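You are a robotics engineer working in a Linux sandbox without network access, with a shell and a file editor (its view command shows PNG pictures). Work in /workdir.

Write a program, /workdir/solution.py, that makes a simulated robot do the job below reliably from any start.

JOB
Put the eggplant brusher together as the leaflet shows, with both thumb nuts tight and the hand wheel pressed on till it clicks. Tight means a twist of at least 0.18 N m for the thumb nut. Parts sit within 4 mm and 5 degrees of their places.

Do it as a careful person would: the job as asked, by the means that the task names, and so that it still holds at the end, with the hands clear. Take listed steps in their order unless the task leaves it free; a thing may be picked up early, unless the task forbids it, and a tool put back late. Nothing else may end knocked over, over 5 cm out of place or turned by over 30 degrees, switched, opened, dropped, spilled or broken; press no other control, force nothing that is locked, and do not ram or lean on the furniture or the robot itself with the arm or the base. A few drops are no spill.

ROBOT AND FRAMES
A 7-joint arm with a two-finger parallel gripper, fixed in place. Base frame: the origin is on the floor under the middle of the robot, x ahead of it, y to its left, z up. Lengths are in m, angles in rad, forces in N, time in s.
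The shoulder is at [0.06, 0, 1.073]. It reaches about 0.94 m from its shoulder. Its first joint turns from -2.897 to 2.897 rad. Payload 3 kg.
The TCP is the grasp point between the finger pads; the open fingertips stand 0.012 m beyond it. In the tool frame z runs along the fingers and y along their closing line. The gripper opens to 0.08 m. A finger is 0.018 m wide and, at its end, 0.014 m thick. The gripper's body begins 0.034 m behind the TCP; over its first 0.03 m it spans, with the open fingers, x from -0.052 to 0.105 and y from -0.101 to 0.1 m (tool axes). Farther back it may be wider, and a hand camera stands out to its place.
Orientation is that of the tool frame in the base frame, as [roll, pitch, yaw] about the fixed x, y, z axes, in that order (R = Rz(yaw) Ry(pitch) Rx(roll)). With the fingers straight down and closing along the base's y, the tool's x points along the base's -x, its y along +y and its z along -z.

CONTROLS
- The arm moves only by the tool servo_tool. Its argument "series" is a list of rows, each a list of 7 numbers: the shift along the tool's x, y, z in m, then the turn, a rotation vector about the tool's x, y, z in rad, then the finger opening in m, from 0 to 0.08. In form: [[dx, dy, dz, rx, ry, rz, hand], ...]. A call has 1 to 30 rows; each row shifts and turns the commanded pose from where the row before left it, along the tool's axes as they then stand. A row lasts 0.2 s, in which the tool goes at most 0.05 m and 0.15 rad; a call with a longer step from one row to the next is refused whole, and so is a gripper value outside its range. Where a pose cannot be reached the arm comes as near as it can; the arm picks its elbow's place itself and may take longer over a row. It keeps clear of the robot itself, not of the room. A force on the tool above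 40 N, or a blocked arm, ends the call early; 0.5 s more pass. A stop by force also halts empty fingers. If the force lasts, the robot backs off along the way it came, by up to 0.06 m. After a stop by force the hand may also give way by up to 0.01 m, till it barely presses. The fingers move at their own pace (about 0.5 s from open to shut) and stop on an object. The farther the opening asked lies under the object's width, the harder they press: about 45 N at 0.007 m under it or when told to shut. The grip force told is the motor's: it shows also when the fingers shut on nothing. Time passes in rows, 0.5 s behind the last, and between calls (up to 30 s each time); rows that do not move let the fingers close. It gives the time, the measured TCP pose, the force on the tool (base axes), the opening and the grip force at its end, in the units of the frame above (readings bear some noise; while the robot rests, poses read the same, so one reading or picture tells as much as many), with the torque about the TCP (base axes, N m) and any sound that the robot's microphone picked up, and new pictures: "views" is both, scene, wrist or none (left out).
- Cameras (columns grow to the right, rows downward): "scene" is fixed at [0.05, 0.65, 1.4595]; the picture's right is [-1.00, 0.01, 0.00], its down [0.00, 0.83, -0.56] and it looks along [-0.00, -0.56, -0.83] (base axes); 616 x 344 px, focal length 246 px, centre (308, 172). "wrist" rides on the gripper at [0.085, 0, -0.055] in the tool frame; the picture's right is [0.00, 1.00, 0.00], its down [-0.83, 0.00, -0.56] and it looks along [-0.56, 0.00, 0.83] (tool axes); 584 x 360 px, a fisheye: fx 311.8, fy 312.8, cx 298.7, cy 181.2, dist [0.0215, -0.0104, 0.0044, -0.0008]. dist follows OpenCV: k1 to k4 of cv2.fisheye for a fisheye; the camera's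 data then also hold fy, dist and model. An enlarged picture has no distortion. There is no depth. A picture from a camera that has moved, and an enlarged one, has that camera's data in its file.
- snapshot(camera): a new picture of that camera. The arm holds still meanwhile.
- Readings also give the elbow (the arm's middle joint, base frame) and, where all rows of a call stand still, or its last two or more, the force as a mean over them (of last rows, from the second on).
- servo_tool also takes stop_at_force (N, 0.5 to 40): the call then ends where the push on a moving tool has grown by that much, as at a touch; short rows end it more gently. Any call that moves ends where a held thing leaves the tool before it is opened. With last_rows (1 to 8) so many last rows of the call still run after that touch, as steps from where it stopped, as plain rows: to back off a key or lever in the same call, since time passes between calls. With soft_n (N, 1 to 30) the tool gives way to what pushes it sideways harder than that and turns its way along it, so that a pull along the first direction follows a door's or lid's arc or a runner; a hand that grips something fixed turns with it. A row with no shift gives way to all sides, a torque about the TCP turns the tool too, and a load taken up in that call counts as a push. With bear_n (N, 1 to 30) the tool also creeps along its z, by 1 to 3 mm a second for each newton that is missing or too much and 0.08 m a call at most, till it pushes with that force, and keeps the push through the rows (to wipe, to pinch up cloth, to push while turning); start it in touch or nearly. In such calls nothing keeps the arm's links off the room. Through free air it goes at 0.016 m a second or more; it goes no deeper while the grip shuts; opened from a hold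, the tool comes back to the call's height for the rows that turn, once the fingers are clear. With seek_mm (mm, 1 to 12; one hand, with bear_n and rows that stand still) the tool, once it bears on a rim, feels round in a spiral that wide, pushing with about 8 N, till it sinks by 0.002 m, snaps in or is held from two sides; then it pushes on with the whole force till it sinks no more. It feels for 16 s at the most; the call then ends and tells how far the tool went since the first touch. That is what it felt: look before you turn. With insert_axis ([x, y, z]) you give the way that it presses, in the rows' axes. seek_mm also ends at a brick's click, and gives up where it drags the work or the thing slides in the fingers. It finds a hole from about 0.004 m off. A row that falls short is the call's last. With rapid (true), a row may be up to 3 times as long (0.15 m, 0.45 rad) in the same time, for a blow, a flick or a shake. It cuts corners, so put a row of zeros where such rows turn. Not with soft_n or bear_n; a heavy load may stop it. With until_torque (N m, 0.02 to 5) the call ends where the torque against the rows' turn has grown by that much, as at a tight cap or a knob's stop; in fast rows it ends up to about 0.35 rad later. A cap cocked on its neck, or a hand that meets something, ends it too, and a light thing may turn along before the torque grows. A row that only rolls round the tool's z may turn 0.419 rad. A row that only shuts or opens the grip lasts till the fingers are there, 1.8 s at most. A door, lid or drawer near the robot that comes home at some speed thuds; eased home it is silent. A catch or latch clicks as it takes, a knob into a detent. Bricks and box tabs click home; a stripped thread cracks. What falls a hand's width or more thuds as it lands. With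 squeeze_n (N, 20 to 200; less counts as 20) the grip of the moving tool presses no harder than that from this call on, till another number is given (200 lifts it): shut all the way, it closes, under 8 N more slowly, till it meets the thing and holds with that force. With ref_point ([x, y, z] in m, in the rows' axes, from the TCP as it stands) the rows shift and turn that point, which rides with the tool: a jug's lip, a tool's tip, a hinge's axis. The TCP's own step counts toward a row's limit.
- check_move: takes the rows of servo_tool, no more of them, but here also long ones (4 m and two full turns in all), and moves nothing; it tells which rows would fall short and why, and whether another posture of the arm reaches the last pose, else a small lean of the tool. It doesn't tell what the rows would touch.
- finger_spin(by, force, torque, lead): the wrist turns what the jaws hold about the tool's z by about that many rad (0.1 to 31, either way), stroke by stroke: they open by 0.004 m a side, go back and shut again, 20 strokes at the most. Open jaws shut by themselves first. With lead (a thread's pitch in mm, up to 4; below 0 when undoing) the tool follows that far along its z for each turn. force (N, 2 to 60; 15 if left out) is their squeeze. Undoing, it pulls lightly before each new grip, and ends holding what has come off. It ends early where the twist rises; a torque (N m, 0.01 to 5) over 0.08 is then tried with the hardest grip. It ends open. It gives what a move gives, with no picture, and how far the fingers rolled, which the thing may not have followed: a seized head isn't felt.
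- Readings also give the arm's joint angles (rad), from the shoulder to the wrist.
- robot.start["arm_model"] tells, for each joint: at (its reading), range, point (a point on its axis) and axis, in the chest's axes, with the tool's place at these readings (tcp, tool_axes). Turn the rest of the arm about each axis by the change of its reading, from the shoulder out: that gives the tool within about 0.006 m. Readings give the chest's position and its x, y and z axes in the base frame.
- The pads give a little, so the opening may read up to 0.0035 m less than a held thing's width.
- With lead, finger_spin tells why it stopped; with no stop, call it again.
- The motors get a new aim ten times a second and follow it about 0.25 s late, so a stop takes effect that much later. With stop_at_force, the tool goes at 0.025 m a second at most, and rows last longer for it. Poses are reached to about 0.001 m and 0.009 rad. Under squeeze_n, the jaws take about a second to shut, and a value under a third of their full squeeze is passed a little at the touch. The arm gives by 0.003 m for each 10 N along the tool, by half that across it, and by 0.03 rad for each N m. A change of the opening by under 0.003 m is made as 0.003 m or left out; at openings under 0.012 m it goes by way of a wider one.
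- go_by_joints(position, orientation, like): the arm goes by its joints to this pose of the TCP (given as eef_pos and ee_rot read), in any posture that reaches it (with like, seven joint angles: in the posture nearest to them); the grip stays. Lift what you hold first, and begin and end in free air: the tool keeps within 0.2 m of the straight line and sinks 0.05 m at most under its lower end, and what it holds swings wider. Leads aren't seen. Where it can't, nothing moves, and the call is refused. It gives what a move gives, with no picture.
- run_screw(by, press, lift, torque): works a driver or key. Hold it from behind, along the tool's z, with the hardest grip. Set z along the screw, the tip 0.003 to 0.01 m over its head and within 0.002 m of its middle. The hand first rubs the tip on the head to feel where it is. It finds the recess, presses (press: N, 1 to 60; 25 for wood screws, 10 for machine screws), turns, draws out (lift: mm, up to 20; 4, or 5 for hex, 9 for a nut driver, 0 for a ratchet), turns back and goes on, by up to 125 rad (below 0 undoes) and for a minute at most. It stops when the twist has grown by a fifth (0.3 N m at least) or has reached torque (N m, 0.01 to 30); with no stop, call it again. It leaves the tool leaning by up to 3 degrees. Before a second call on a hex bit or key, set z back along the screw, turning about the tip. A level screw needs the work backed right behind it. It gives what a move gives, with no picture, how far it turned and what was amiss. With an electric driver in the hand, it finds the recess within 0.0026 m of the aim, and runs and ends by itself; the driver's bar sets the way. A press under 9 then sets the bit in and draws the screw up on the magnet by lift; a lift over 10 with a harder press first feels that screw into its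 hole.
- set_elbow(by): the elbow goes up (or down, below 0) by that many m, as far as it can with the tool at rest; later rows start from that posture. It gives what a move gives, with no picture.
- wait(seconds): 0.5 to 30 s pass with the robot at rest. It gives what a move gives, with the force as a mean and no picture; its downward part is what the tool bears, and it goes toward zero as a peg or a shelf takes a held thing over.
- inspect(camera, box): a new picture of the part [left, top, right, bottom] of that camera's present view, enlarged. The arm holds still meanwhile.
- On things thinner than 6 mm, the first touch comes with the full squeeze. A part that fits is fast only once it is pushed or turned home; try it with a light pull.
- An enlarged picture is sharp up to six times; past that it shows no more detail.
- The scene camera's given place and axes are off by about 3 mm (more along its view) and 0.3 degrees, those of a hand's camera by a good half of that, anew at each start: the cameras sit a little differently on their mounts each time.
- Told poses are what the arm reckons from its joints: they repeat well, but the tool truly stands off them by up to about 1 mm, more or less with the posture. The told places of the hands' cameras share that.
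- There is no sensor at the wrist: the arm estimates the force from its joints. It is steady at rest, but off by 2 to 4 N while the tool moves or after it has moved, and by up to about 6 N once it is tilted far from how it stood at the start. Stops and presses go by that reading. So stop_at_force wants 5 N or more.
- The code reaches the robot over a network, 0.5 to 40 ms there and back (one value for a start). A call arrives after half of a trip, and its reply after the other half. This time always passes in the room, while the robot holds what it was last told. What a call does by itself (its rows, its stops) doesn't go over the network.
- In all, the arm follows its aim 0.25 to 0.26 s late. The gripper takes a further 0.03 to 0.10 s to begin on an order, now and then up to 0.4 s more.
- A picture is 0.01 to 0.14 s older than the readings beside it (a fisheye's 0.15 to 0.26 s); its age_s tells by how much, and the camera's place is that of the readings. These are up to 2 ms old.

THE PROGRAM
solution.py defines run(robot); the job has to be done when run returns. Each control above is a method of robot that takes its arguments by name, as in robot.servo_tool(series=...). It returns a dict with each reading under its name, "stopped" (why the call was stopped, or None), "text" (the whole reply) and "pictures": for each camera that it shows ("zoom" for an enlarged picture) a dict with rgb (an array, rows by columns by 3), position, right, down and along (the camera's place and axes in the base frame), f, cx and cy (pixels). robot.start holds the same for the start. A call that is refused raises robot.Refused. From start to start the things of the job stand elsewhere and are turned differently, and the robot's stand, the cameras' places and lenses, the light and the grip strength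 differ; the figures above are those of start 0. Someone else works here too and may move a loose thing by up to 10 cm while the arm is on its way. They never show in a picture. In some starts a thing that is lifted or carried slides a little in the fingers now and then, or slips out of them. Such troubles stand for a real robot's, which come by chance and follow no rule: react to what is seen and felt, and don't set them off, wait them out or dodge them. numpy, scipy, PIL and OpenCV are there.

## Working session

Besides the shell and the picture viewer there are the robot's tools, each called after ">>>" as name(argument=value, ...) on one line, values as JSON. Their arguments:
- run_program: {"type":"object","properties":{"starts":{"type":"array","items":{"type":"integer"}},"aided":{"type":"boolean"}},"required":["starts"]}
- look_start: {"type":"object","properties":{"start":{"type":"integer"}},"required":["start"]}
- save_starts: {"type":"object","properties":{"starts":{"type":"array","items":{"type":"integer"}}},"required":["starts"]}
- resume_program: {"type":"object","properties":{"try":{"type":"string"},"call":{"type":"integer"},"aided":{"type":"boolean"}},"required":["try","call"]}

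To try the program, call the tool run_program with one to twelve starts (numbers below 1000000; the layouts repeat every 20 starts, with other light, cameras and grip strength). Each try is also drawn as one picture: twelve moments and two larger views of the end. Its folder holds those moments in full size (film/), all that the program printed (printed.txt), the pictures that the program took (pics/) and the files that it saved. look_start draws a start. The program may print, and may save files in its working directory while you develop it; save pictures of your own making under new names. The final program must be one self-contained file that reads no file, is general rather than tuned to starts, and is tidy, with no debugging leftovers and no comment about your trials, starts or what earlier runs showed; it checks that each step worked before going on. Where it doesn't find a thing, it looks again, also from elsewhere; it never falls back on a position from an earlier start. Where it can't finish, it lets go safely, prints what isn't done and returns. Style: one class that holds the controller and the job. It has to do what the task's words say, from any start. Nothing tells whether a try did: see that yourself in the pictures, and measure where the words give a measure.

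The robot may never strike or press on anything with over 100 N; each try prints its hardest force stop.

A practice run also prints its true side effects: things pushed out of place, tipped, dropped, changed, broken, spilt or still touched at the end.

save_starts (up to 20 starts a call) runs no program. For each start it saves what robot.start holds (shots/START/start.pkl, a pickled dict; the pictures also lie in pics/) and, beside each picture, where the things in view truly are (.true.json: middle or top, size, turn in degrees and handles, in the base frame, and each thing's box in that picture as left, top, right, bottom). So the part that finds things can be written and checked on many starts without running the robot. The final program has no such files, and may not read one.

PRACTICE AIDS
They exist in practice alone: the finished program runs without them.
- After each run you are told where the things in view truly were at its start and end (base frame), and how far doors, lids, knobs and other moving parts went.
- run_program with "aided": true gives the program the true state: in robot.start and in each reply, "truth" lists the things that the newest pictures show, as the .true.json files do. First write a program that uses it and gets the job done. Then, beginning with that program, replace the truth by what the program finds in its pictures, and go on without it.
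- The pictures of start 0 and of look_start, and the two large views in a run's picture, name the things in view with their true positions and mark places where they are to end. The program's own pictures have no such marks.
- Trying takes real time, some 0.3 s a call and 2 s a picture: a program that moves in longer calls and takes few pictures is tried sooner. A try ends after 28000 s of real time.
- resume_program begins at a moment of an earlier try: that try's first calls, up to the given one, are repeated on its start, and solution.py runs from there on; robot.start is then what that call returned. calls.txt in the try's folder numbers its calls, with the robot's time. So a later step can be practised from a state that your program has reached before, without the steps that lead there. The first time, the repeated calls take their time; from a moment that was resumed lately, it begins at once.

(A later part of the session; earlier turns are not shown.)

```bash
cd /workdir && cat dev/a_geometry.py dev/b_parts.py
```

```text
"""Assembles the eggplant brusher: pan, brushes, keepers, thumb nuts, hand wheel, splash guard.

Every thing is found by its colour and outline in the hand camera's pictures and then measured by
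fitting its edges. Grips are chosen against a block model of the hand and of what stands around.
Drawings of the parts are in mm and degrees; all else is in m and rad.
"""
from itertools import product
from types import SimpleNamespace as Bag

import cv2
import numpy as np
from scipy.spatial.transform import Rotation

MM = 1e-3
UP = np.array([0.0, 0.0, 1.0])
DOWN = np.diag([-1.0, 1.0, -1.0])  # the tool's axes with the fingers straight down
MOST_LEAN = 62  # degrees by which the fingers may be off plumb
inv = np.linalg.inv
norm = np.linalg.norm


# ---------------------------------------------------------------- geometry

def turn(vector):
    return Rotation.from_rotvec(vector).as_matrix()


def turn_vector(R):
    return Rotation.from_matrix(R).as_rotvec()


def angles(x=0, y=0, z=0):
    """A turn in degrees about x, then y, then z."""
    return Rotation.from_euler("xyz", [x, y, z], degrees=True).as_matrix()


def pose(point=(0, 0, 0), R=np.eye(3)):
    T = np.eye(4)
    T[:3, :3], T[:3, 3] = R, point
    return T


def drawn(x, y, z, R=np.eye(3)):
    """A pose given in mm."""
    return pose(np.array([x, y, z]) * MM, R)


def shifted(T, by):
    T = T.copy()
    T[..., :3, 3] += by
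    return T


def blend(A, B, share):
    """The pose at a share of the straight way from one pose to another."""
    swing = turn_vector(A[:3, :3].T @ B[:3, :3]) * np.clip(share, 0, 1)
    return pose(A[:3, 3] + share * (B[:3, 3] - A[:3, 3]), A[:3, :3] @ turn(swing))


def apply(T, points):
    return np.asarray(points) @ T[:3, :3].T + T[:3, 3]


def unit(v):
    return v / np.maximum(norm(v, axis=-1, keepdims=True), 1e-12)


def lean(T):
    """By how many degrees the fingers of a tool pose are off plumb."""
    return np.degrees(np.arccos(np.clip(-T[..., 2, 2], -1, 1)))


def prism(outline, z0, z1, R=np.eye(3)):
    """A convex solid; each edge holds its two ends and the normals of its two faces."""
    n = len(outline)
    low, high = (np.c_[np.array(outline, float), np.full(n, z)] * MM @ R.T for z in (z0, z1))
    following = np.roll(np.arange(n), -1)
    up = np.tile(R[:, 2], (n, 1))
    side = unit(np.cross(low[following] - low, up))
    normals = np.vstack([side, -up[:1], up[:1]])
    edges = np.concatenate([np.stack([low, low[following], side, -up], 1),
                            np.stack([high, high[following], side, up], 1),
                            np.stack([low[following], high[following], side, side[following]], 1)])
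    return Bag(corners=np.vstack([low, high]), normals=normals, edges=edges,
               offsets=(normals * np.vstack([low, low[:1], high[:1]])).sum(1))


def box(x0, x1, y0, y1, z0, z1):
    (x0, x1), (y0, y1) = sorted((x0, x1)), sorted((y0, y1))
    return prism([(x0, y0), (x1, y0), (x1, y1), (x0, y1)], z0, z1)


def cylinder(radius, z0, z1, R=np.eye(3), centre=(0, 0), sides=24):
    a = np.arange(sides) * 2 * np.pi / sides
    return prism(np.c_[np.cos(a), np.sin(a)] * radius + centre, z0, z1, R)


def hole(radius, z, facing, R=np.eye(3)):
    """The edges of a hole's rim in a face that looks along +z or -z."""
    edges = cylinder(radius, z - 1, z, R, sides=16).edges[16:32]
    edges[:, 2], edges[:, 3] = 0, R[:, 2] * facing
    return edges


def blocks(rows):
    """Boxes for collision and sight tests, from rows of x, y and z ranges."""
    spans = np.array(rows, float).reshape(-1, 3, 2) * MM
    return Bag(centres=spans.mean(2), halves=np.abs(spans[..., 1] - spans[..., 0]) / 2,
               axes=np.tile(np.eye(3), (len(spans), 1, 1)))


def gather(items):
    """One set of blocks from (blocks, pose) pairs."""
    return Bag(centres=np.vstack([apply(T, b.centres) for b, T in items]),
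               halves=np.vstack([b.halves for b, _ in items]),
               axes=np.concatenate([T[:3, :3] @ b.axes for b, T in items]))


def block_corners(b):
    signs = np.array(list(product((-1, 1), repeat=3)))
    return b.centres[:, None] + (signs * b.halves[:, None]) @ b.axes.transpose(0, 2, 1)


def clearance(poses, body, around):
    """For each pose of a body its distance from the blocks around, up to 0.03; below 0 it overlaps."""
    R = np.einsum("nji,mjk->nmki", poses[:, :3, :3], around.axes)
    offset = np.einsum("nji,nmj->nmi", poses[:, :3, :3], around.centres - poses[:, None, :3, 3])
    between = offset[:, :, None] - body.centres
    spread = np.abs(R)
    gaps = np.maximum(
        (np.abs(between) - body.halves - np.einsum("nmki,mk->nmi", spread, around.halves)[:, :, None]).max(3),
        (np.abs(between @ R.swapaxes(2, 3)) - body.halves @ spread.swapaxes(2, 3) - around.halves[:, None]).max(3))
    n, m, k = np.nonzero(gaps < 0.01)
    edgewise = unit(np.cross(np.eye(3)[None, :, None], R[n, m][:, None]).reshape(-1, 9, 3))
    more = (np.abs(edgewise @ between[n, m, k][..., None]) - np.abs(edgewise) @ body.halves[k][..., None]
            - np.abs(edgewise @ R[n, m].swapaxes(1, 2)) @ around.halves[m][..., None])[..., 0]
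    gaps[n, m, k] = np.maximum(gaps[n, m, k], np.where(norm(edgewise, axis=2) > 0.5, more, -1).max(1))
    return np.minimum(gaps.min((1, 2)), 0.03)


def behind_blocks(around, points, eye):
    """Which points the blocks hide from the eye."""
    start = np.einsum("nmi,mij->nmj", points[:, None] - around.centres, around.axes)
    way = np.einsum("ni,mij->nmj", eye - points, around.axes)
    way[np.abs(way) < 1e-9] = 1e-9
    slack = np.sign(way) * np.maximum(around.halves - 0.3 * MM, 0.1 * MM)
    enter, leave = ((-slack - start) / way).max(2), ((slack - start) / way).min(2)
    return (np.minimum(leave, 0.95) > np.maximum(enter, 0.005)).any(1)


def behind_solids(solids, points, eye):
    """Which points the convex solids hide from the eye."""
    hidden = np.zeros(len(points), bool)
    for solid in solids:
        way = (eye - points) @ solid.normals.T
        way[np.abs(way) < 1e-9] = 1e-9
        t = (solid.offsets - 0.15 * MM - points @ solid.normals.T) / way
        hidden |= np.where(way > 0, t, 1).min(1) > np.maximum(np.where(way < 0, t, 0).max(1), 0)
    return hidden


# ---------------------------------------------------------------- the hand and the parts

def fingers(opening):
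    half = opening / MM / 2
    return [row for s in (1, -1) for row in ((-9, 9, s * half, s * (half + 14), -10, 12),
                                             (-10, 10, s * (half + 4), s * (half + 21), -20, -10),
                                             (-11, 11, s * (half + 8), s * (half + 27), -36, -20))]


def hand(opening):
    return blocks(fingers(opening) + [(-20, 20, -102, 102, -115, -35), (-53, -20, -17, 17, -90, -45),
                                      (20, 75, -7, 7, -105, -68), (72, 111, -16, 16, -92, -48),
                                      (-50, 50, -50, 50, -260, -95)])


def grips(width, points, headings, rolls=(0,), base=np.eye(3)):
    """Grips on a part: at each (x, y, z, cost), closing along each heading, swung round the closing line."""
    swings = [0, 8, -8] + [s * a for a in range(15, 180, 15) for s in (1, -1)] + [180]
    turns = [(base @ angles(z=h) @ angles(x=r) @ angles(y=s) @ DOWN, abs(r))
             for h, r, s in product(headings, rolls, swings)]
    return [(drawn(x, y, z, R), cost + extra, width * MM) for (x, y, z, cost), (R, extra) in product(points, turns)]


def part(colour, painted, bulk, spacing, steel=(), holes=(), rests=(np.eye(3),), yaws=180, axis=None, twin=None,
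         holds=(), crisp_from=-99):
    """A kind of thing: its solids (painted in its colour, or bare steel), its blocks and its edge points.

    rests: the ways it can lie, best first. axis: 0 or 2 if it is round about its x or z.
    twin: the turn that makes it look almost the same. holds: its grips.
    crisp_from: the height under which its edges are too rounded to measure by.
    Its load is the (kind, pose) of each part that has been seated on it.
    """
    solids = list(painted) + list(steel)
    samples, bare = [], []
    for owner, edges in [(s, s.edges) for s in solids] + [(None, h) for h in holes]:
        for a, b, first, second in edges:
            n = max(1, int(norm(b - a) / (spacing * MM)))
            points = a + (np.arange(n)[:, None] + 0.5) / n * (b - a)
            points = points[points[:, 2] > crisp_from * MM]
            for other in solids:
                if owner is not None and other is not owner:
                    points = points[(other.offsets - points @ other.normals.T).min(1) < -0.4 * MM]
            samples += [(p, unit(b - a), first, second) for p in points]
            bare += [any(owner is s for s in steel)] * len(points)
    points, tangents, first, second = np.array(samples).transpose(1, 0, 2)
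    corners = np.vstack([s.corners for s in solids])
    low, high = corners.min(0), corners.max(0)
    return Bag(colour=colour, solids=solids, painted=painted, blocks=blocks(bulk), corners=corners,
               middle=(low + high) / 2, size=(high - low).max(), height=(high - low)[2],
               rests=rests, yaws=yaws, axis=axis, twin=twin, points=points, tangents=tangents, bare=np.array(bare),
               first=first, second=second, sharp=(first * second).sum(1) < 0.7,
               grips=np.array([g[0] for g in holds]), costs=np.array([g[1] for g in holds], float),
               widths=np.array([g[2] for g in holds]), load=[])


def frame_part():
    solids, bulk = [box(-96, 96, -70, 70, 0, 10)], [(-96, 96, -70, 70, 0, 10)]
    for s in (1, -1):
        solids += [box(s * 78, s * 96, -70, 55.5, 10, 55), box(s * 78, s * 96, 55.5, 70, 10, 30),
                   box(s * 84, s * 96, 55.5, 64.5, 30, 74), box(s * 78, s * 96, 64.5, 70, 30, 74)]
        solids += [box(s * 78, s * 96, a, b, 55, 74) for a, b in ((-70, -35.7), (-22.3, 22.3), (35.7, 55.5))]
        solids += [box(s * 93, s * 96, y - 6.7, y + 6.7, 55, 74) for y in (-29, 29) if (s, y) != (1, -29)]
        bulk += [(s * 78, s * 96, -70, 70, 0, 74), (s * 84, s * 90, -3, 3, 74, 102), (-50, 50, s * 46, s * 50, 10, 14)]
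    studs = [cylinder(3, 74, 102, centre=(x, 0), sides=12) for x in (87, -87)]
    return part("green", solids, bulk, 3, steel=studs, twin=pose(R=angles(z=180)), crisp_from=1)


def pan_part():
    outline = [(70, -41), (70, 41), (66.5, 44.5), (-66.5, 44.5), (-70, 41), (-70, -41), (-66.5, -44.5), (66.5, -44.5)]
    bulk = [(-70.5, 70.5, -44.5, 44.5, 0, 1)]
    holds = []
    for s in (1, -1):
        bulk += [(-70.5, 70.5, s * 43.5, s * 44.5, 0, 22), (s * 69.5, s * 70.5, -44.5, 44.5, 0, 22)]
        holds += grips(3, [(x, s * 44, z, abs(x) / 2 + 3 * (z - 17)) for x in (0, 15, -15, 30, -30, 45, -45)
                           for z in (17, 20)], (0, 180))
        holds += grips(3, [(s * 70, y, 19, 25 + abs(y) / 2) for y in (0, 20, -20)], (90, 270))
    return part("white", [prism(outline, 0, 22)], bulk, 2, holds=holds, crisp_from=21.5)


def brush_part(colour, end):
    driven = end > 107
    steel = [cylinder(5, -92, end, ALONG_X, sides=16)] + [cylinder(8, 97.5, 107.5, ALONG_X, sides=16)] * driven
    bulk = [(-72, 72, -y, y, -z, z) for y, z in ((20.7, 6), (18.5, 12), (12, 18.5), (6, 20.7))]
    points = [(x, 0, z, abs(x) / 2 + z - 3) for x in (0, 15, -15, 30, -30, 45, -45) for z in (3, 6)]
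    holds = [g for roll in (0, 10, -10, 20, -20, 30, -30) for g in grips(
        41, [(*angles(x=roll) @ p[:3], p[3]) for p in points], (0, 180), base=angles(x=roll))]
    return part(colour, [cylinder(20.7, -72, 72, ALONG_X)], bulk + [(-92, end, -5, 5, -5, 5)], 3, steel=steel,
                axis=0, twin=pose(R=angles(z=180)) if driven else None, holds=holds)


def keeper_part():
    bulk = [(-9, 9, -45, 45, 8, 20), (-5, 5, 24.2, 33.8, 0, 8), (-5, 5, -33.8, -24.2, 0, 8)]
    along = (0, 6, -6, 14, -14, 22, -22, 30, -30, 38, -38)
    holds = grips(18, [(0, y, z, abs(y) + 2 * abs(z - 20.5)) for y in along for z in (10, 16, 20.5)], (90, 270))
    holds += grips(12, [(x, y, 14, 20) for x in (5, -5) for y in (0, 10, -10)], (0, 180), base=angles(x=90))
    return part("dark", [box(*row) for row in bulk], bulk, 1.5, yaws=360, holes=[hole(4, 20, 1), hole(4, 8, -1)],
                rests=(np.eye(3), angles(x=90), angles(y=90), angles(y=180)),
                twin=drawn(0, 0, 28, angles(y=180)), holds=holds)


def nut_part():
    bulk = [(-13.3, 13.3, -6, 6, 4, 16), (-6, 6, -13.3, 13.3, 4, 16), (-10, 10, -10, 10, 4, 16), (-7, 7, -7, 7, 0, 4)]
    holds = grips(26.5, [(0, 0, 16, 0), (0, 0, 19, 8), (0, 0, 7, 20)], range(0, 360, 10))
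    return part("brass", [cylinder(13.3, 4, 16), cylinder(8, 0, 4)], bulk, 1.5, yaws=360, axis=2, holds=holds,
                rests=(np.eye(3), angles(y=90), angles(y=180), angles(y=45)),
                holes=[hole(3.3, 16, 1), hole(3.3, 0, -1)], twin=drawn(0, 0, 20, angles(y=180)))


def wheel_part():
    bulk = [(0, 19, -y, y, -z, z) for y, z in ((27, 9), (23.5, 16), (16, 23.5), (9, 27))]
    holds = [g for roll in range(0, 360, 15) for g in grips(
        53.5, [(x, *(angles(x=roll) @ (0, 0, 2))[1:], abs(x - 9)) for x in (9, 14, 4)], (0, 180), base=angles(x=roll))]
    return part("red", [cylinder(26.8, 0, 16, ALONG_X, sides=32), cylinder(24, 16, 19, ALONG_X, sides=32)], bulk, 2,
                rests=(np.eye(3), angles(y=-90), angles(y=90)), yaws=360, holes=[hole(5.1, 0, -1, ALONG_X)],
                axis=0, twin=drawn(19, 0, 0, angles(z=180)), holds=holds)


def guard_part():
    bulk = [(-83, 83, -2.5, 2.5, 0, 85)]
    points = [(x, 0, z, abs(x) / 2 + z - 72) for x in (0, 20, -20, 40, -40, 60, -60, 72, -72) for z in (72, 79)]
    section = [(1.2, 0), (2.5, 1.3), (2.5, 83.7), (1.2, 85), (-1.2, 85), (-2.5, 83.7), (-2.5, 1.3), (-1.2, 0)]
    return part("orange", [prism(section, -82.7, 82.7, ALONG_X)], bulk, 3, rests=(np.eye(3), angles(x=90)),
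                holds=grips(5, points, (0, 180)))


def plain_part(colour, bulk):
    return part(colour, [box(*bulk[0])], bulk, 5)


ALONG_X = np.array([[0.0, 0, 1], [1, 0, 0], [0, 1, 0]])
PARTS = {
    "frame": frame_part(),
    "guard": guard_part(),
    "wheel": wheel_part(),
    "drive brush": brush_part("yellow", 122.5),
    "short brush": brush_part("white", 92),
    "pan": pan_part(),
    "keeper": keeper_part(),
    "nut": nut_part(),
    "board": plain_part("wood", [(-165, 165, -47, 47, 0, 8), (-15, 95, 23, 39, 0, 24), (115, 145, -28, 20, 0, 18)]),
    "packet": plain_part("print", [(-26, 26, -40, 40, 0, 18)]),
}
LEAFLET = plain_part("any", [(-215, 215, 0, 6, 0, 315)])
ROLLER_REST = plain_part("wood", [(-75, 75, -58, 58, 0, 13)])


def seat(name, kind, point, turns, depth, way=(0, 0, -1), slant=MOST_LEAN, slack=4):
    """A place on the frame: the poses that a part may take there, and the way and depth by which it goes in.

    slant: how far the fingers may be off plumb there. slack: how far short the hand may bring it.
    """
    return Bag(name=name, kind=PARTS[kind], poses=np.array([drawn(*point, R) for R in turns]),
               depth=depth * MM, way=np.array(way, float), slant=slant, slack=slack * MM)


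EITHER_WAY = [angles(z=0), angles(z=180)]
ROLLED = [angles(x=a) for a in range(-40, 41, 10)]
ANY_HEADING = [angles(z=a) for a in range(0, 360, 30)]
SEATS = [
    seat("dirt pan", "pan", (0, 0, 10), EITHER_WAY, 6, slack=6),
    seat("drive brush", "drive brush", (0, -29, 60), ROLLED, 19),
    seat("short brush", "short brush", (0, 29, 60), [a @ b for a, b in product(EITHER_WAY, ROLLED)], 19),
    seat("right keeper", "keeper", (87, 0, 66), EITHER_WAY, 28, slack=6),
    seat("left keeper", "keeper", (-87, 0, 66), EITHER_WAY, 28, slack=6),
    seat("right thumb nut", "nut", (87, 0, 86), ANY_HEADING, 16, slant=4, slack=11),
    seat("left thumb nut", "nut", (-87, 0, 86), ANY_HEADING, 16, slant=4, slack=11),
    seat("hand wheel", "wheel", (107.5, -29, 60), [angles(x=a) for a in range(0, 360, 15)], 15, (-1, 0, 0), slack=10),
    seat("splash guard", "guard", (0, 60, 30), EITHER_WAY, 44, slack=6),
]
KIT = ["frame", "guard", "board", "wheel", "drive brush", "short brush", "pan", "keeper", "keeper", "nut", "nut",
       "packet", "packet"]
```

```bash
cd /workdir && cat dev/c_vision.py
```

```text
# ---------------------------------------------------------------- vision

FOUND = 0.52  # the score from which a fit counts as the thing
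FREE = (15, 15, 15, 20, 20, 20)  # spreads of a fit: mm along, degrees about x, y, z
LOOSE = (8, 8, 6, 15, 15, 10)
LEVEL = (8, 8, 0.5, 0.1, 0.1, 5)
KNOWN = (2, 2, 1, 2, 2, 2)
STANDING = (2, 2, 0.1, 0.05, 0.05, 1)


def white_balance(rgb):
    """Channel gains that give the blue bench its standard colour; None if too little of it shows."""
    pixels = cv2.blur(rgb, (5, 5))[::3, ::3].reshape(-1, 3).astype(np.float32) + 1
    bright = pixels[pixels.min(1) >= np.percentile(pixels.min(1), 80)]
    r, g, b = (pixels / np.median(bright, 0)).T
    blue = (b > 1.2 * r) & (b < 1.9 * r) & (g > 1.08 * r) & (b > g) & (b > 0.25)
    return np.float32([0.375, 0.46, 0.53]) / np.median(pixels[blue], 0) if blue.mean() > 0.03 else None


def colour_masks(rgb, gains):
    balanced = cv2.GaussianBlur(rgb.astype(np.float32), (0, 0), 1.0) * gains
    h, s, v = cv2.split(cv2.cvtColor(balanced, cv2.COLOR_RGB2HSV))
    printed = np.uint8(((h > 85) & (h < 130) | (h > 245) & (h < 310)) & (s > 0.25))
    cv2.drawContours(printed, cv2.findContours(printed, cv2.RETR_EXTERNAL, cv2.CHAIN_APPROX_SIMPLE)[0], -1, 1, -1)
    yellow = (h > 37) & (h < 85) & ((s > 0.42) | (s > 0.2) & (v > 0.85))
    dark = (v < 0.7) & (s < 0.12) | (v < 0.42) & (s < 0.17) | (v < 0.25) & (s < 0.25) | (v < 0.15) & (s < 0.45)
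    return {
        "green": (h > 130) & (h < 180) & (s > 0.25),
        "yellow": yellow,
        "brass": yellow | (h < 120) & (s > 0.72) & (printed == 0),  # it mirrors what stands beside it
        "orange": (h > 20) & (h < 37) & (s > 0.6),
        "red": ((h < 12) | (h > 340)) & (s > 0.3) | (h < 20) & (s > 0.55),
        "wood": (h > 15) & (h < 42) & (s > 0.22) & (s < 0.62),
        "dark": cv2.morphologyEx(np.uint8(dark), cv2.MORPH_OPEN, np.ones((5, 5), np.uint8)) > 0,
        "white": (s < 0.17) & (v > 0.25),
        "bench": (h > 185) & (h < 230) & (s > 0.18) & (v > 0.22),
        "print": printed > 0,
        "any": v >= 0,
    }


def make_view(picture, gains, mount, near):
    """A pinhole picture with its camera; mount corrects the camera's told pose, near are the hand's blocks."""
    axes = np.array([picture["right"], picture["down"], picture["along"]]).T
    told = pose(picture["position"], turn(turn_vector(axes)))
    rgb = picture["rgb"]
    return Bag(told=told, T=told @ mount, f=picture["f"], centre=np.array([picture["cx"], picture["cy"]]) - 0.5,
               rgb=rgb, tone=cv2.GaussianBlur(np.sqrt(rgb.astype(np.float32) + 4), (0, 0), 0.8),
               masks=colour_masks(rgb, gains), shape=rgb.shape[:2], near=near, field=np.ones(rgb.shape[:2], bool))


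def project(view, points):
    q = (points - view.T[:3, 3]) @ view.T[:3, :3]
    return view.centre + view.f * q[..., :2] / np.maximum(q[..., 2:], 5 * MM)


def on_level(view, pixels, height):
    """Where the rays of the pixels meet a level plane."""
    flat = (np.asarray(pixels) - view.centre) / view.f
    rays = np.concatenate([flat, np.ones_like(flat[..., :1])], -1) @ view.T[:3, :3].T
    return view.T[:3, 3] + rays * (height - view.T[2, 3]) / np.minimum(rays[..., 2:], -0.05)


def in_picture(view, pixels, margin=0):
    return ((pixels >= margin) & (pixels <= np.array(view.shape[::-1]) - 1 - margin)).all(-1)


def pixels_per_m(view, point):
    return view.f / max((point - view.T[:3, 3]) @ view.T[:3, 2], 0.03)


def has_colour(views, colour, points):
    """Which points show the colour in one of the views."""
    found = np.zeros(points.shape[:-1], bool)
    for view in views:
        pixels = project(view, points)
        inside = in_picture(view, pixels)
        u, v = np.round(pixels[inside]).astype(int).T
        found[inside] |= view.masks[colour][v, u]
    return found


def paint(shape, outlines):
    """A mask of the convex hulls of some sets of pixels."""
    mask = np.zeros(shape, np.uint8)
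    for pixels in outlines:
        cv2.fillConvexPoly(mask, cv2.convexHull(np.int32(np.clip(pixels, -4000, 4000) * 8)), 1, shift=3)
    return mask > 0


def outlines(view, kind, T):
    return [project(view, apply(T, solid.corners)) for solid in kind.painted]


def evidence(view, kind, others, floor):
    """Where a view shows the kind's colour and no other thing claims it, and where it plainly doesn't."""
    corners = block_corners(gather([(view.near, np.eye(4))] + [(t.kind.blocks, t.T) for t in others]))
    ahead = ((corners - view.T[:3, 3]) @ view.T[:3, 2]).min(1) > 5 * MM
    covered = paint(view.shape, project(view, corners[ahead & (corners[..., 2].max(1) > floor)]))
    own = view.masks[kind.colour] & ~paint(view.shape, project(view, block_corners(view.near)))
    for colour in {t.kind.colour for t in others}:
        own &= ~(view.masks[colour] & paint(view.shape, [o for t in others if t.kind.colour == colour
                                                         for o in outlines(view, t.kind, t.T)]))
    for carried, _ in kind.load:
        covered |= view.masks[carried.colour]
    return own, ~view.masks[kind.colour] & ~covered


def stamp(view, kind, T, scale):
    """The outline of a thing, filled, and a band round it, at a scale of the picture; with their corner pixel."""
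    pixels = [(o + 0.5) * scale - 0.5 for o in outlines(view, kind, T)]
    band = max(2, int(round(4 * MM * scale * pixels_per_m(view, T[:3, 3]))))
    corner = np.floor(np.vstack(pixels).min(0)).astype(int) - band - 1
    size = np.minimum(np.ceil(np.vstack(pixels).max(0)).astype(int) + band + 2 - corner, 400)
    inside = paint(tuple(size[::-1]), [p - corner for p in pixels]).astype(np.float32)
    rim = cv2.dilate(inside, np.ones((2 * band + 1,) * 2, np.uint8)) - inside
    return inside / max(inside.sum(), 1), rim / max(rim.sum(), 1), corner


def shrink(view, kind, others, level):
    """The evidence of a view, scaled down to what the kind's size calls for."""
    across = kind.size * pixels_per_m(view, on_level(view, view.centre, level))
    side = int(np.clip((45 + 150 * kind.size) / across, 0.1, 1) * view.shape[1])
    scale = side / view.shape[1]
    size = (side, int(round(view.shape[0] * scale)))
    own, lacking = (cv2.resize(m.astype(np.float32), size, interpolation=cv2.INTER_AREA)
                    for m in evidence(view, kind, others, level + 10 * MM))
    return Bag(view=view, scale=scale, own=own, lacking=lacking, whole=np.ones_like(own))


def window(image, corner, shape):
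    return cv2.warpAffine(image, np.float32([[1, 0, -corner[0]], [0, 1, -corner[1]]]), shape[::-1],
                          flags=cv2.INTER_NEAREST)


def agreement(maps, kind, T):
    """How well the colour fills the thing's outline and stops there (up to 1), and how much of it shows."""
    total = seen = 0.0
    for m in maps:
        if (apply(T, kind.middle) - m.view.T[:3, 3]) @ m.view.T[:3, 2] < 0.03:
            continue
        inside, rim, corner = stamp(m.view, kind, T, m.scale)
        own, lacking = window(m.own, corner, inside.shape), window(m.lacking, corner, inside.shape)
        shown = ((own + lacking) * inside).sum()
        spill = (own * rim).sum() / max((window(m.whole, corner, rim.shape) * rim).sum(), 0.05)
        total += ((own - lacking) * inside).sum() - shown * spill
        seen += shown
    return total / max(seen, 0.7), seen


def resting(kind, R, point, level):
    """The pose of a thing that lies on a level with its middle over a point."""
    T = pose((0, 0, 0), R)
    return shifted(T, [*(point - R @ kind.middle)[:2], level - apply(T, kind.corners)[:, 2].min()])


def best_overlap(m, kind, R, point, level, radius):
    """Slides the outline of a thing that lies turned by R over a view, round a point; the best (score, pose)."""
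    T = resting(kind, R, point, level)
    reach = int(radius * pixels_per_m(m.view, point) * m.scale) + 2
    inside, rim, corner = stamp(m.view, kind, T, m.scale)
    own, lacking = (window(image, corner - reach, tuple(np.add(inside.shape, 2 * reach))) for image in (m.own, m.lacking))
    score = cv2.matchTemplate(own - lacking, inside, cv2.TM_CCORR) - cv2.matchTemplate(own, rim, cv2.TM_CCORR)
    _, value, _, at = cv2.minMaxLoc(score)
    middle = apply(T, kind.middle)
    pixel = project(m.view, middle) + (np.array(at) - reach) / m.scale
    return value + favour(kind, T), shifted(T, on_level(m.view, pixel, middle[2]) - middle)


def likely_poses(m, kind, point, level):
    """Distinct poses round a point whose outlines suit a view."""
    found = sorted((best_overlap(m, kind, angles(z=yaw) @ rest, point, level, kind.size / 2) for rest in kind.rests
                    for yaw in range(0, 1 if kind.axis is not None and abs(rest[2, kind.axis]) > 0.9 else kind.yaws, 18)),
                   key=lambda f: -f[0])
    chosen = []
    for value, T in found:
        if len(chosen) < 8 and value > max(found[0][0] - 0.25, 0) and all(attitude_gap(kind, T, c) > 40 for c in chosen):
            chosen.append(max((best_overlap(m, kind, angles(z=yaw) @ T[:3, :3], apply(T, kind.middle), level, kind.size / 10)
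                               for yaw in (-8, -4, 0, 4, 8)), key=lambda f: f[0])[1])
    return chosen


def favour(kind, T):
    """A thing most likely lies its usual way."""
    return 0.05 * (T[2, 2] > 0.95 or kind.axis == 0 and abs(T[2, 0]) < 0.2)


def attitude_gap(kind, A, B):
    """The angle in degrees between two poses of a thing; a round thing's own spin doesn't count."""
    if kind.axis is None:
        return np.degrees(norm(turn_vector(A[:3, :3].T @ B[:3, :3])))
    return np.degrees(np.arccos(np.clip(A[:3, kind.axis] @ B[:3, kind.axis], -1, 1)))


def visible_edges(view, kind, T, around):
    eye = apply(inv(T), view.T[:3, 3])
    toward = unit(eye - kind.points)
    a, b = (toward * kind.first).sum(1), (toward * kind.second).sum(1)
    points = apply(T, kind.points)
    index = np.flatnonzero(np.where(kind.sharp, np.maximum(a, b) > 0.02, a * b < 0)
                           & in_picture(view, project(view, points), 4))
    index = index[~behind_solids(kind.solids, kind.points[index], eye)]
    screens = gather([(view.near, np.eye(4))] + around + [(carried.blocks, T @ at) for carried, at in kind.load])
    return index[~behind_blocks(screens, points[index], view.T[:3, 3])]


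def match_edges(view, kind, T, index, reach):
    """For edge points of the model: the offset in pixels to the edge in the picture, its worth and its slope."""
    points = apply(T, kind.points[index])
    pixels = project(view, points)
    along = unit(project(view, points + kind.tangents[index] @ T[:3, :3].T * MM) - pixels)
    across = np.c_[-along[:, 1], along[:, 0]]
    steps = np.arange(-int(reach) - 4, int(reach) + 5)
    line = np.float32(pixels[:, None] + steps[:, None] * across[:, None])
    tones = sum(cv2.remap(view.tone, line + np.float32(side * along[:, None]), None, cv2.INTER_LINEAR,
                          borderMode=cv2.BORDER_REPLICATE) for side in (-1.5, 0, 1.5)) / 3
    own = cv2.remap(view.masks[kind.colour].view(np.uint8), line, None, cv2.INTER_NEAREST)
    slope = norm(tones[:, 2:] - tones[:, :-2], axis=2)
    before, here, after = slope[:, :-2], slope[:, 1:-1], slope[:, 2:]
    worth = np.where(cv2.dilate(own, np.ones((1, 7), np.uint8))[:, 2:-2] | kind.bare[index, None], 1.0, 0.3)
    peaks = ((here >= before) & (here > after)) * worth * np.minimum(here, 1.5)
    peaks *= np.exp(-0.5 * (steps[2:-2] / reach) ** 2)
    best = np.arange(len(points)), peaks.argmax(1)
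    before, here, after = before[best], here[best], after[best]
    offset = steps[2:-2][best[1]] + np.clip(0.5 * (before - after) / np.minimum(before - 2 * here + after, -1e-6), -0.5, 0.5)
    q = (points - view.T[:3, 3]) @ view.T[:3, :3]
    gradient = (np.c_[across, -(across * q[:, :2]).sum(1) / q[:, 2]] * view.f / q[:, 2:]) @ view.T[:3, :3].T
    return points, offset, (peaks[best] > 0) * worth[best] * np.clip((here - 0.15) / 0.5, 0, 1), gradient


def fit_edges(views, kind, T, pivot, spread, around, reaches=(5, 3.5, 2.5, 1.5, 1, 0.6, 0.4), mount=None):
    """Moves a pose till the model's edges lie on those of the views; gives it with the share that do.

    spread: how far it may plausibly shift (mm) along and turn (degrees) about the axes of pivot.
    reaches: how far (mm) to look for an edge in each round. With a mount, that is fitted too, in place.
    """
    sigma = np.r_[np.array(spread[:3]) * MM, np.radians(spread[3:]), [] if mount is None else [3 * MM] * 3 + [0.004] * 3]
    x, local, quality = np.zeros(len(sigma)), inv(pivot) @ T, 0.0
    for count, reach in enumerate(reaches):
        if count % 3 == 0:
            shown = [(v, i) for v in views for i in [visible_edges(v, kind, T, around)] if len(i) > 5]
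        if not shown:
            break
        rows = []
        for view, index in shown:
            pixels = float(np.clip(reach * MM * pixels_per_m(view, T[:3, 3]), 2, 30))
            points, offset, worth, g = match_edges(view, kind, T, index, pixels)
            A, C = pivot[:3, :3], view.T[:3, :3]
            rows.append(np.c_[offset, worth, np.full(len(g), pixels), g @ A,
                              np.cross(points - apply(pivot, x[:3]), g) @ A,
                              -g @ C, -np.cross(points - view.T[:3, 3], g) @ C])
        rows = np.vstack(rows)
        offset, worth, pixels, J = rows[:, 0], rows[:, 1], rows[:, 2], rows[:, 3:3 + len(x)]
        step = np.zeros(len(x))
        for share in (1, 2, 3, 3):
            w = worth / (1 + ((offset - J @ step) * share / pixels) ** 2) ** 2 / 4
            step = np.linalg.solve(J.T @ (J * w[:, None]) + np.diag(sigma ** -2), J.T @ (w * offset) - x / sigma ** 2)
        x += step
        T = pivot @ pose(x[:3], turn(x[3:6])) @ local
        quality = float(np.mean(worth * (np.abs(offset - J @ step) < np.maximum(pixels * 0.75, 1.2))))
        if mount is not None:
            mount[:] = mount @ pose(step[6:9], turn(step[9:]))
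            for view in views:
                view.T = view.told @ mount
    return unspun(kind, T, pivot @ local), quality


def unspun(kind, T, like):
    """A round thing's pose without the spin about its own axis that it has against another pose."""
    if kind.axis is None:
        return T
    old, new = like[:3, kind.axis], T[:3, kind.axis]
    return pose(T[:3, 3], turn(unit(np.cross(old, new)) * np.radians(attitude_gap(kind, like, T))) @ like[:3, :3])


def edge_support(views, kind, T, around):
    """Edges of the model that the views show, less those that they lack."""
    total = 0.0
    for view in views:
        index = visible_edges(view, kind, T, around)
        if len(index):
            reach = max(2.0, 0.8 * MM * pixels_per_m(view, T[:3, 3]))
            _, offset, worth, _ = match_edges(view, kind, T, index, reach)
            total += (worth * (np.abs(offset) < reach) - 0.4).sum()
    return total


def has_room(kind, T, others):
    """Whether a thing can be at a pose without cutting into another; holders are drawn too coarsely to tell."""
    solid = [(t.kind.blocks, t.T) for t in others if t.kind.colour not in ("wood", "any")]
    return not solid or kind.colour == "wood" or clearance(T[None], kind.blocks, gather(solid))[0] > -0.005


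def measure(views, maps, kind, T, others, spread):
    """Fits a lying thing near a pose; the score joins the agreement of its outline and of its edges."""
    around = [(t.kind.blocks, t.T) for t in others]
    T, quality = fit_edges(views, kind, T, pose(apply(T, kind.middle)), spread, around)
    filled, seen = agreement(maps, kind, T)
    return Bag(T=T, score=(filled + quality) / 2 + favour(kind, T), filled=filled, quality=quality, seen=seen,
               denied=seen > 0.3 and (filled * max(0.7 / seen, 1) < 0.2 and quality < 0.6 or quality < 0.3))


def colour_patches(m, kind, level):
    """Where a view shows most of the kind's colour on the bench, as (amount, map, point)."""
    width = max(3, int(0.6 * kind.size * m.scale * pixels_per_m(m.view, on_level(m.view, m.view.centre, level))))
    own = m.own * cv2.resize(np.float32(m.view.field), m.own.shape[::-1])
    amount = cv2.blur(own, (width, width), borderType=cv2.BORDER_CONSTANT)
    for _ in range(3):
        _, value, _, at = cv2.minMaxLoc(amount)
        cv2.circle(amount, at, int(1.3 * width), 0, -1)
        if value > 0.04:
            yield value, m, on_level(m.view, np.array(at) / m.scale, level + kind.height / 2)


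def merit(fit, kind, others):
    return fit.score + 0.1 * min(fit.seen, 1.5) - 0.3 * (not has_room(kind, fit.T, others))


def jostle(views, maps, kind, best, others, rounds):
    """Improves a poor fit by trying poses all round it, for a thing may have come to rest at any slant."""
    chance = np.random.default_rng(0)
    for _ in range(rounds):
        if best.quality > 0.78 and merit(best, kind, others) > 0.8:
            break
        middle, scale = apply(best.T, kind.middle), chance.uniform(0.3, 1)
        trials = [pose(middle + chance.normal(0, 0.1 * scale * kind.size, 3), turn(chance.normal(0, 0.35 * scale, 3)))
                  @ shifted(best.T, -middle) for _ in range(6)]
        fit = measure(views, maps, kind, max(trials, key=lambda T: agreement(maps, kind, T)[0]), others, FREE)
        best = max(best, fit, key=lambda f: merit(f, kind, others))
    return best


def detect(views, kind, others, level, spread, heights=(0,), guess=None, rounds=0):
    """Searches the views for a thing of a kind, anywhere or near a guess of its pose; the best find, if any."""
    def promise(T):
        filled, seen = agreement(maps, kind, T)
        return filled + favour(kind, T) + 0.1 * min(seen, 1.5)

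    maps = [shrink(v, kind, others, level) for v in views]
    patches = sorted((p for m in maps for p in colour_patches(m, kind, level)), key=lambda p: -p[0])
    tried, starts = [], []
    for _, m, point in patches:
        if guess is not None and norm((point - apply(guess, kind.middle))[:2]) > 0.03 + kind.size / 2:
            continue
        if len(tried) == 6 or sum(norm(point - p) < kind.size / 2 for p in tried) > 1:
            continue
        tried.append(point)
        for T in likely_poses(m, kind, point, level):
            u, v = np.clip(project(m.view, apply(T, kind.middle)), 0, np.array(m.view.shape[::-1]) - 1).astype(int)
            if m.view.field[v, u]:
                ray = m.view.T[:3, 3] - apply(T, kind.middle)
                starts.append(max(((promise(S) - 0.5 * abs(h), S) for h in heights
                                   for S in [shifted(T, ray * h / ray[2])]), key=lambda s: s[0]))
    starts.sort(key=lambda s: -s[0])
    starts = [T for value, T in starts[:6] if value > max(starts[0][0] - 0.2, 0.15)] + [guess] * (guess is not None)
    if not starts:
        return None
    best = max((measure(views, maps, kind, T, others, spread) for T in starts), key=lambda f: merit(f, kind, others))
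    best = jostle(views, maps, kind, best, others, rounds)
    if kind.twin is not None:
        around = [(t.kind.blocks, t.T) for t in others]
        if edge_support(views, kind, best.T @ kind.twin, around) > edge_support(views, kind, best.T, around):
            best = measure(views, maps, kind, best.T @ kind.twin, others, spread)
    return best if best.score > FOUND and best.seen > 0.3 and has_room(kind, best.T, others) else None


def bench_outline(views, level):
    """The convex outline of the blue bench top, as far as the views show it."""
    points = []
    for view in views:
        v, u = np.nonzero(cv2.erode(np.uint8(view.masks["bench"]), np.ones((7, 7), np.uint8))[::2, ::2])
        points.append(on_level(view, np.c_[u, v] * 2.0, level)[:, :2])
    return cv2.convexHull(np.float32(np.vstack(points)))[:, 0]


def find_leaflet(views, centre, back):
    """The pose of the leaflet's lower edge: a white strip with bench before it, behind the centre."""
    best = 0, None
    for skew in np.arange(-12, 12.1, 1.5):
        R = angles(z=skew) @ np.c_[np.cross(back, UP), back, UP]
        x, y = np.meshgrid(np.arange(-0.5, 0.5, 0.005), np.arange(0.05, 0.4, 0.002))
        points = centre + np.dstack([x, y, 0 * x]) @ R.T
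        edge = has_colour(views, "bench", points)[:-3] & has_colour(views, "white", points)[3:]
        _, value, _, (i, j) = cv2.minMaxLoc(cv2.blur(np.float32(edge), (85, 3), borderType=cv2.BORDER_CONSTANT))
        if value > best[0]:
            best = value, pose(points[j + 2, i], R)
    return best[1] if best[0] > 0.25 else None
```

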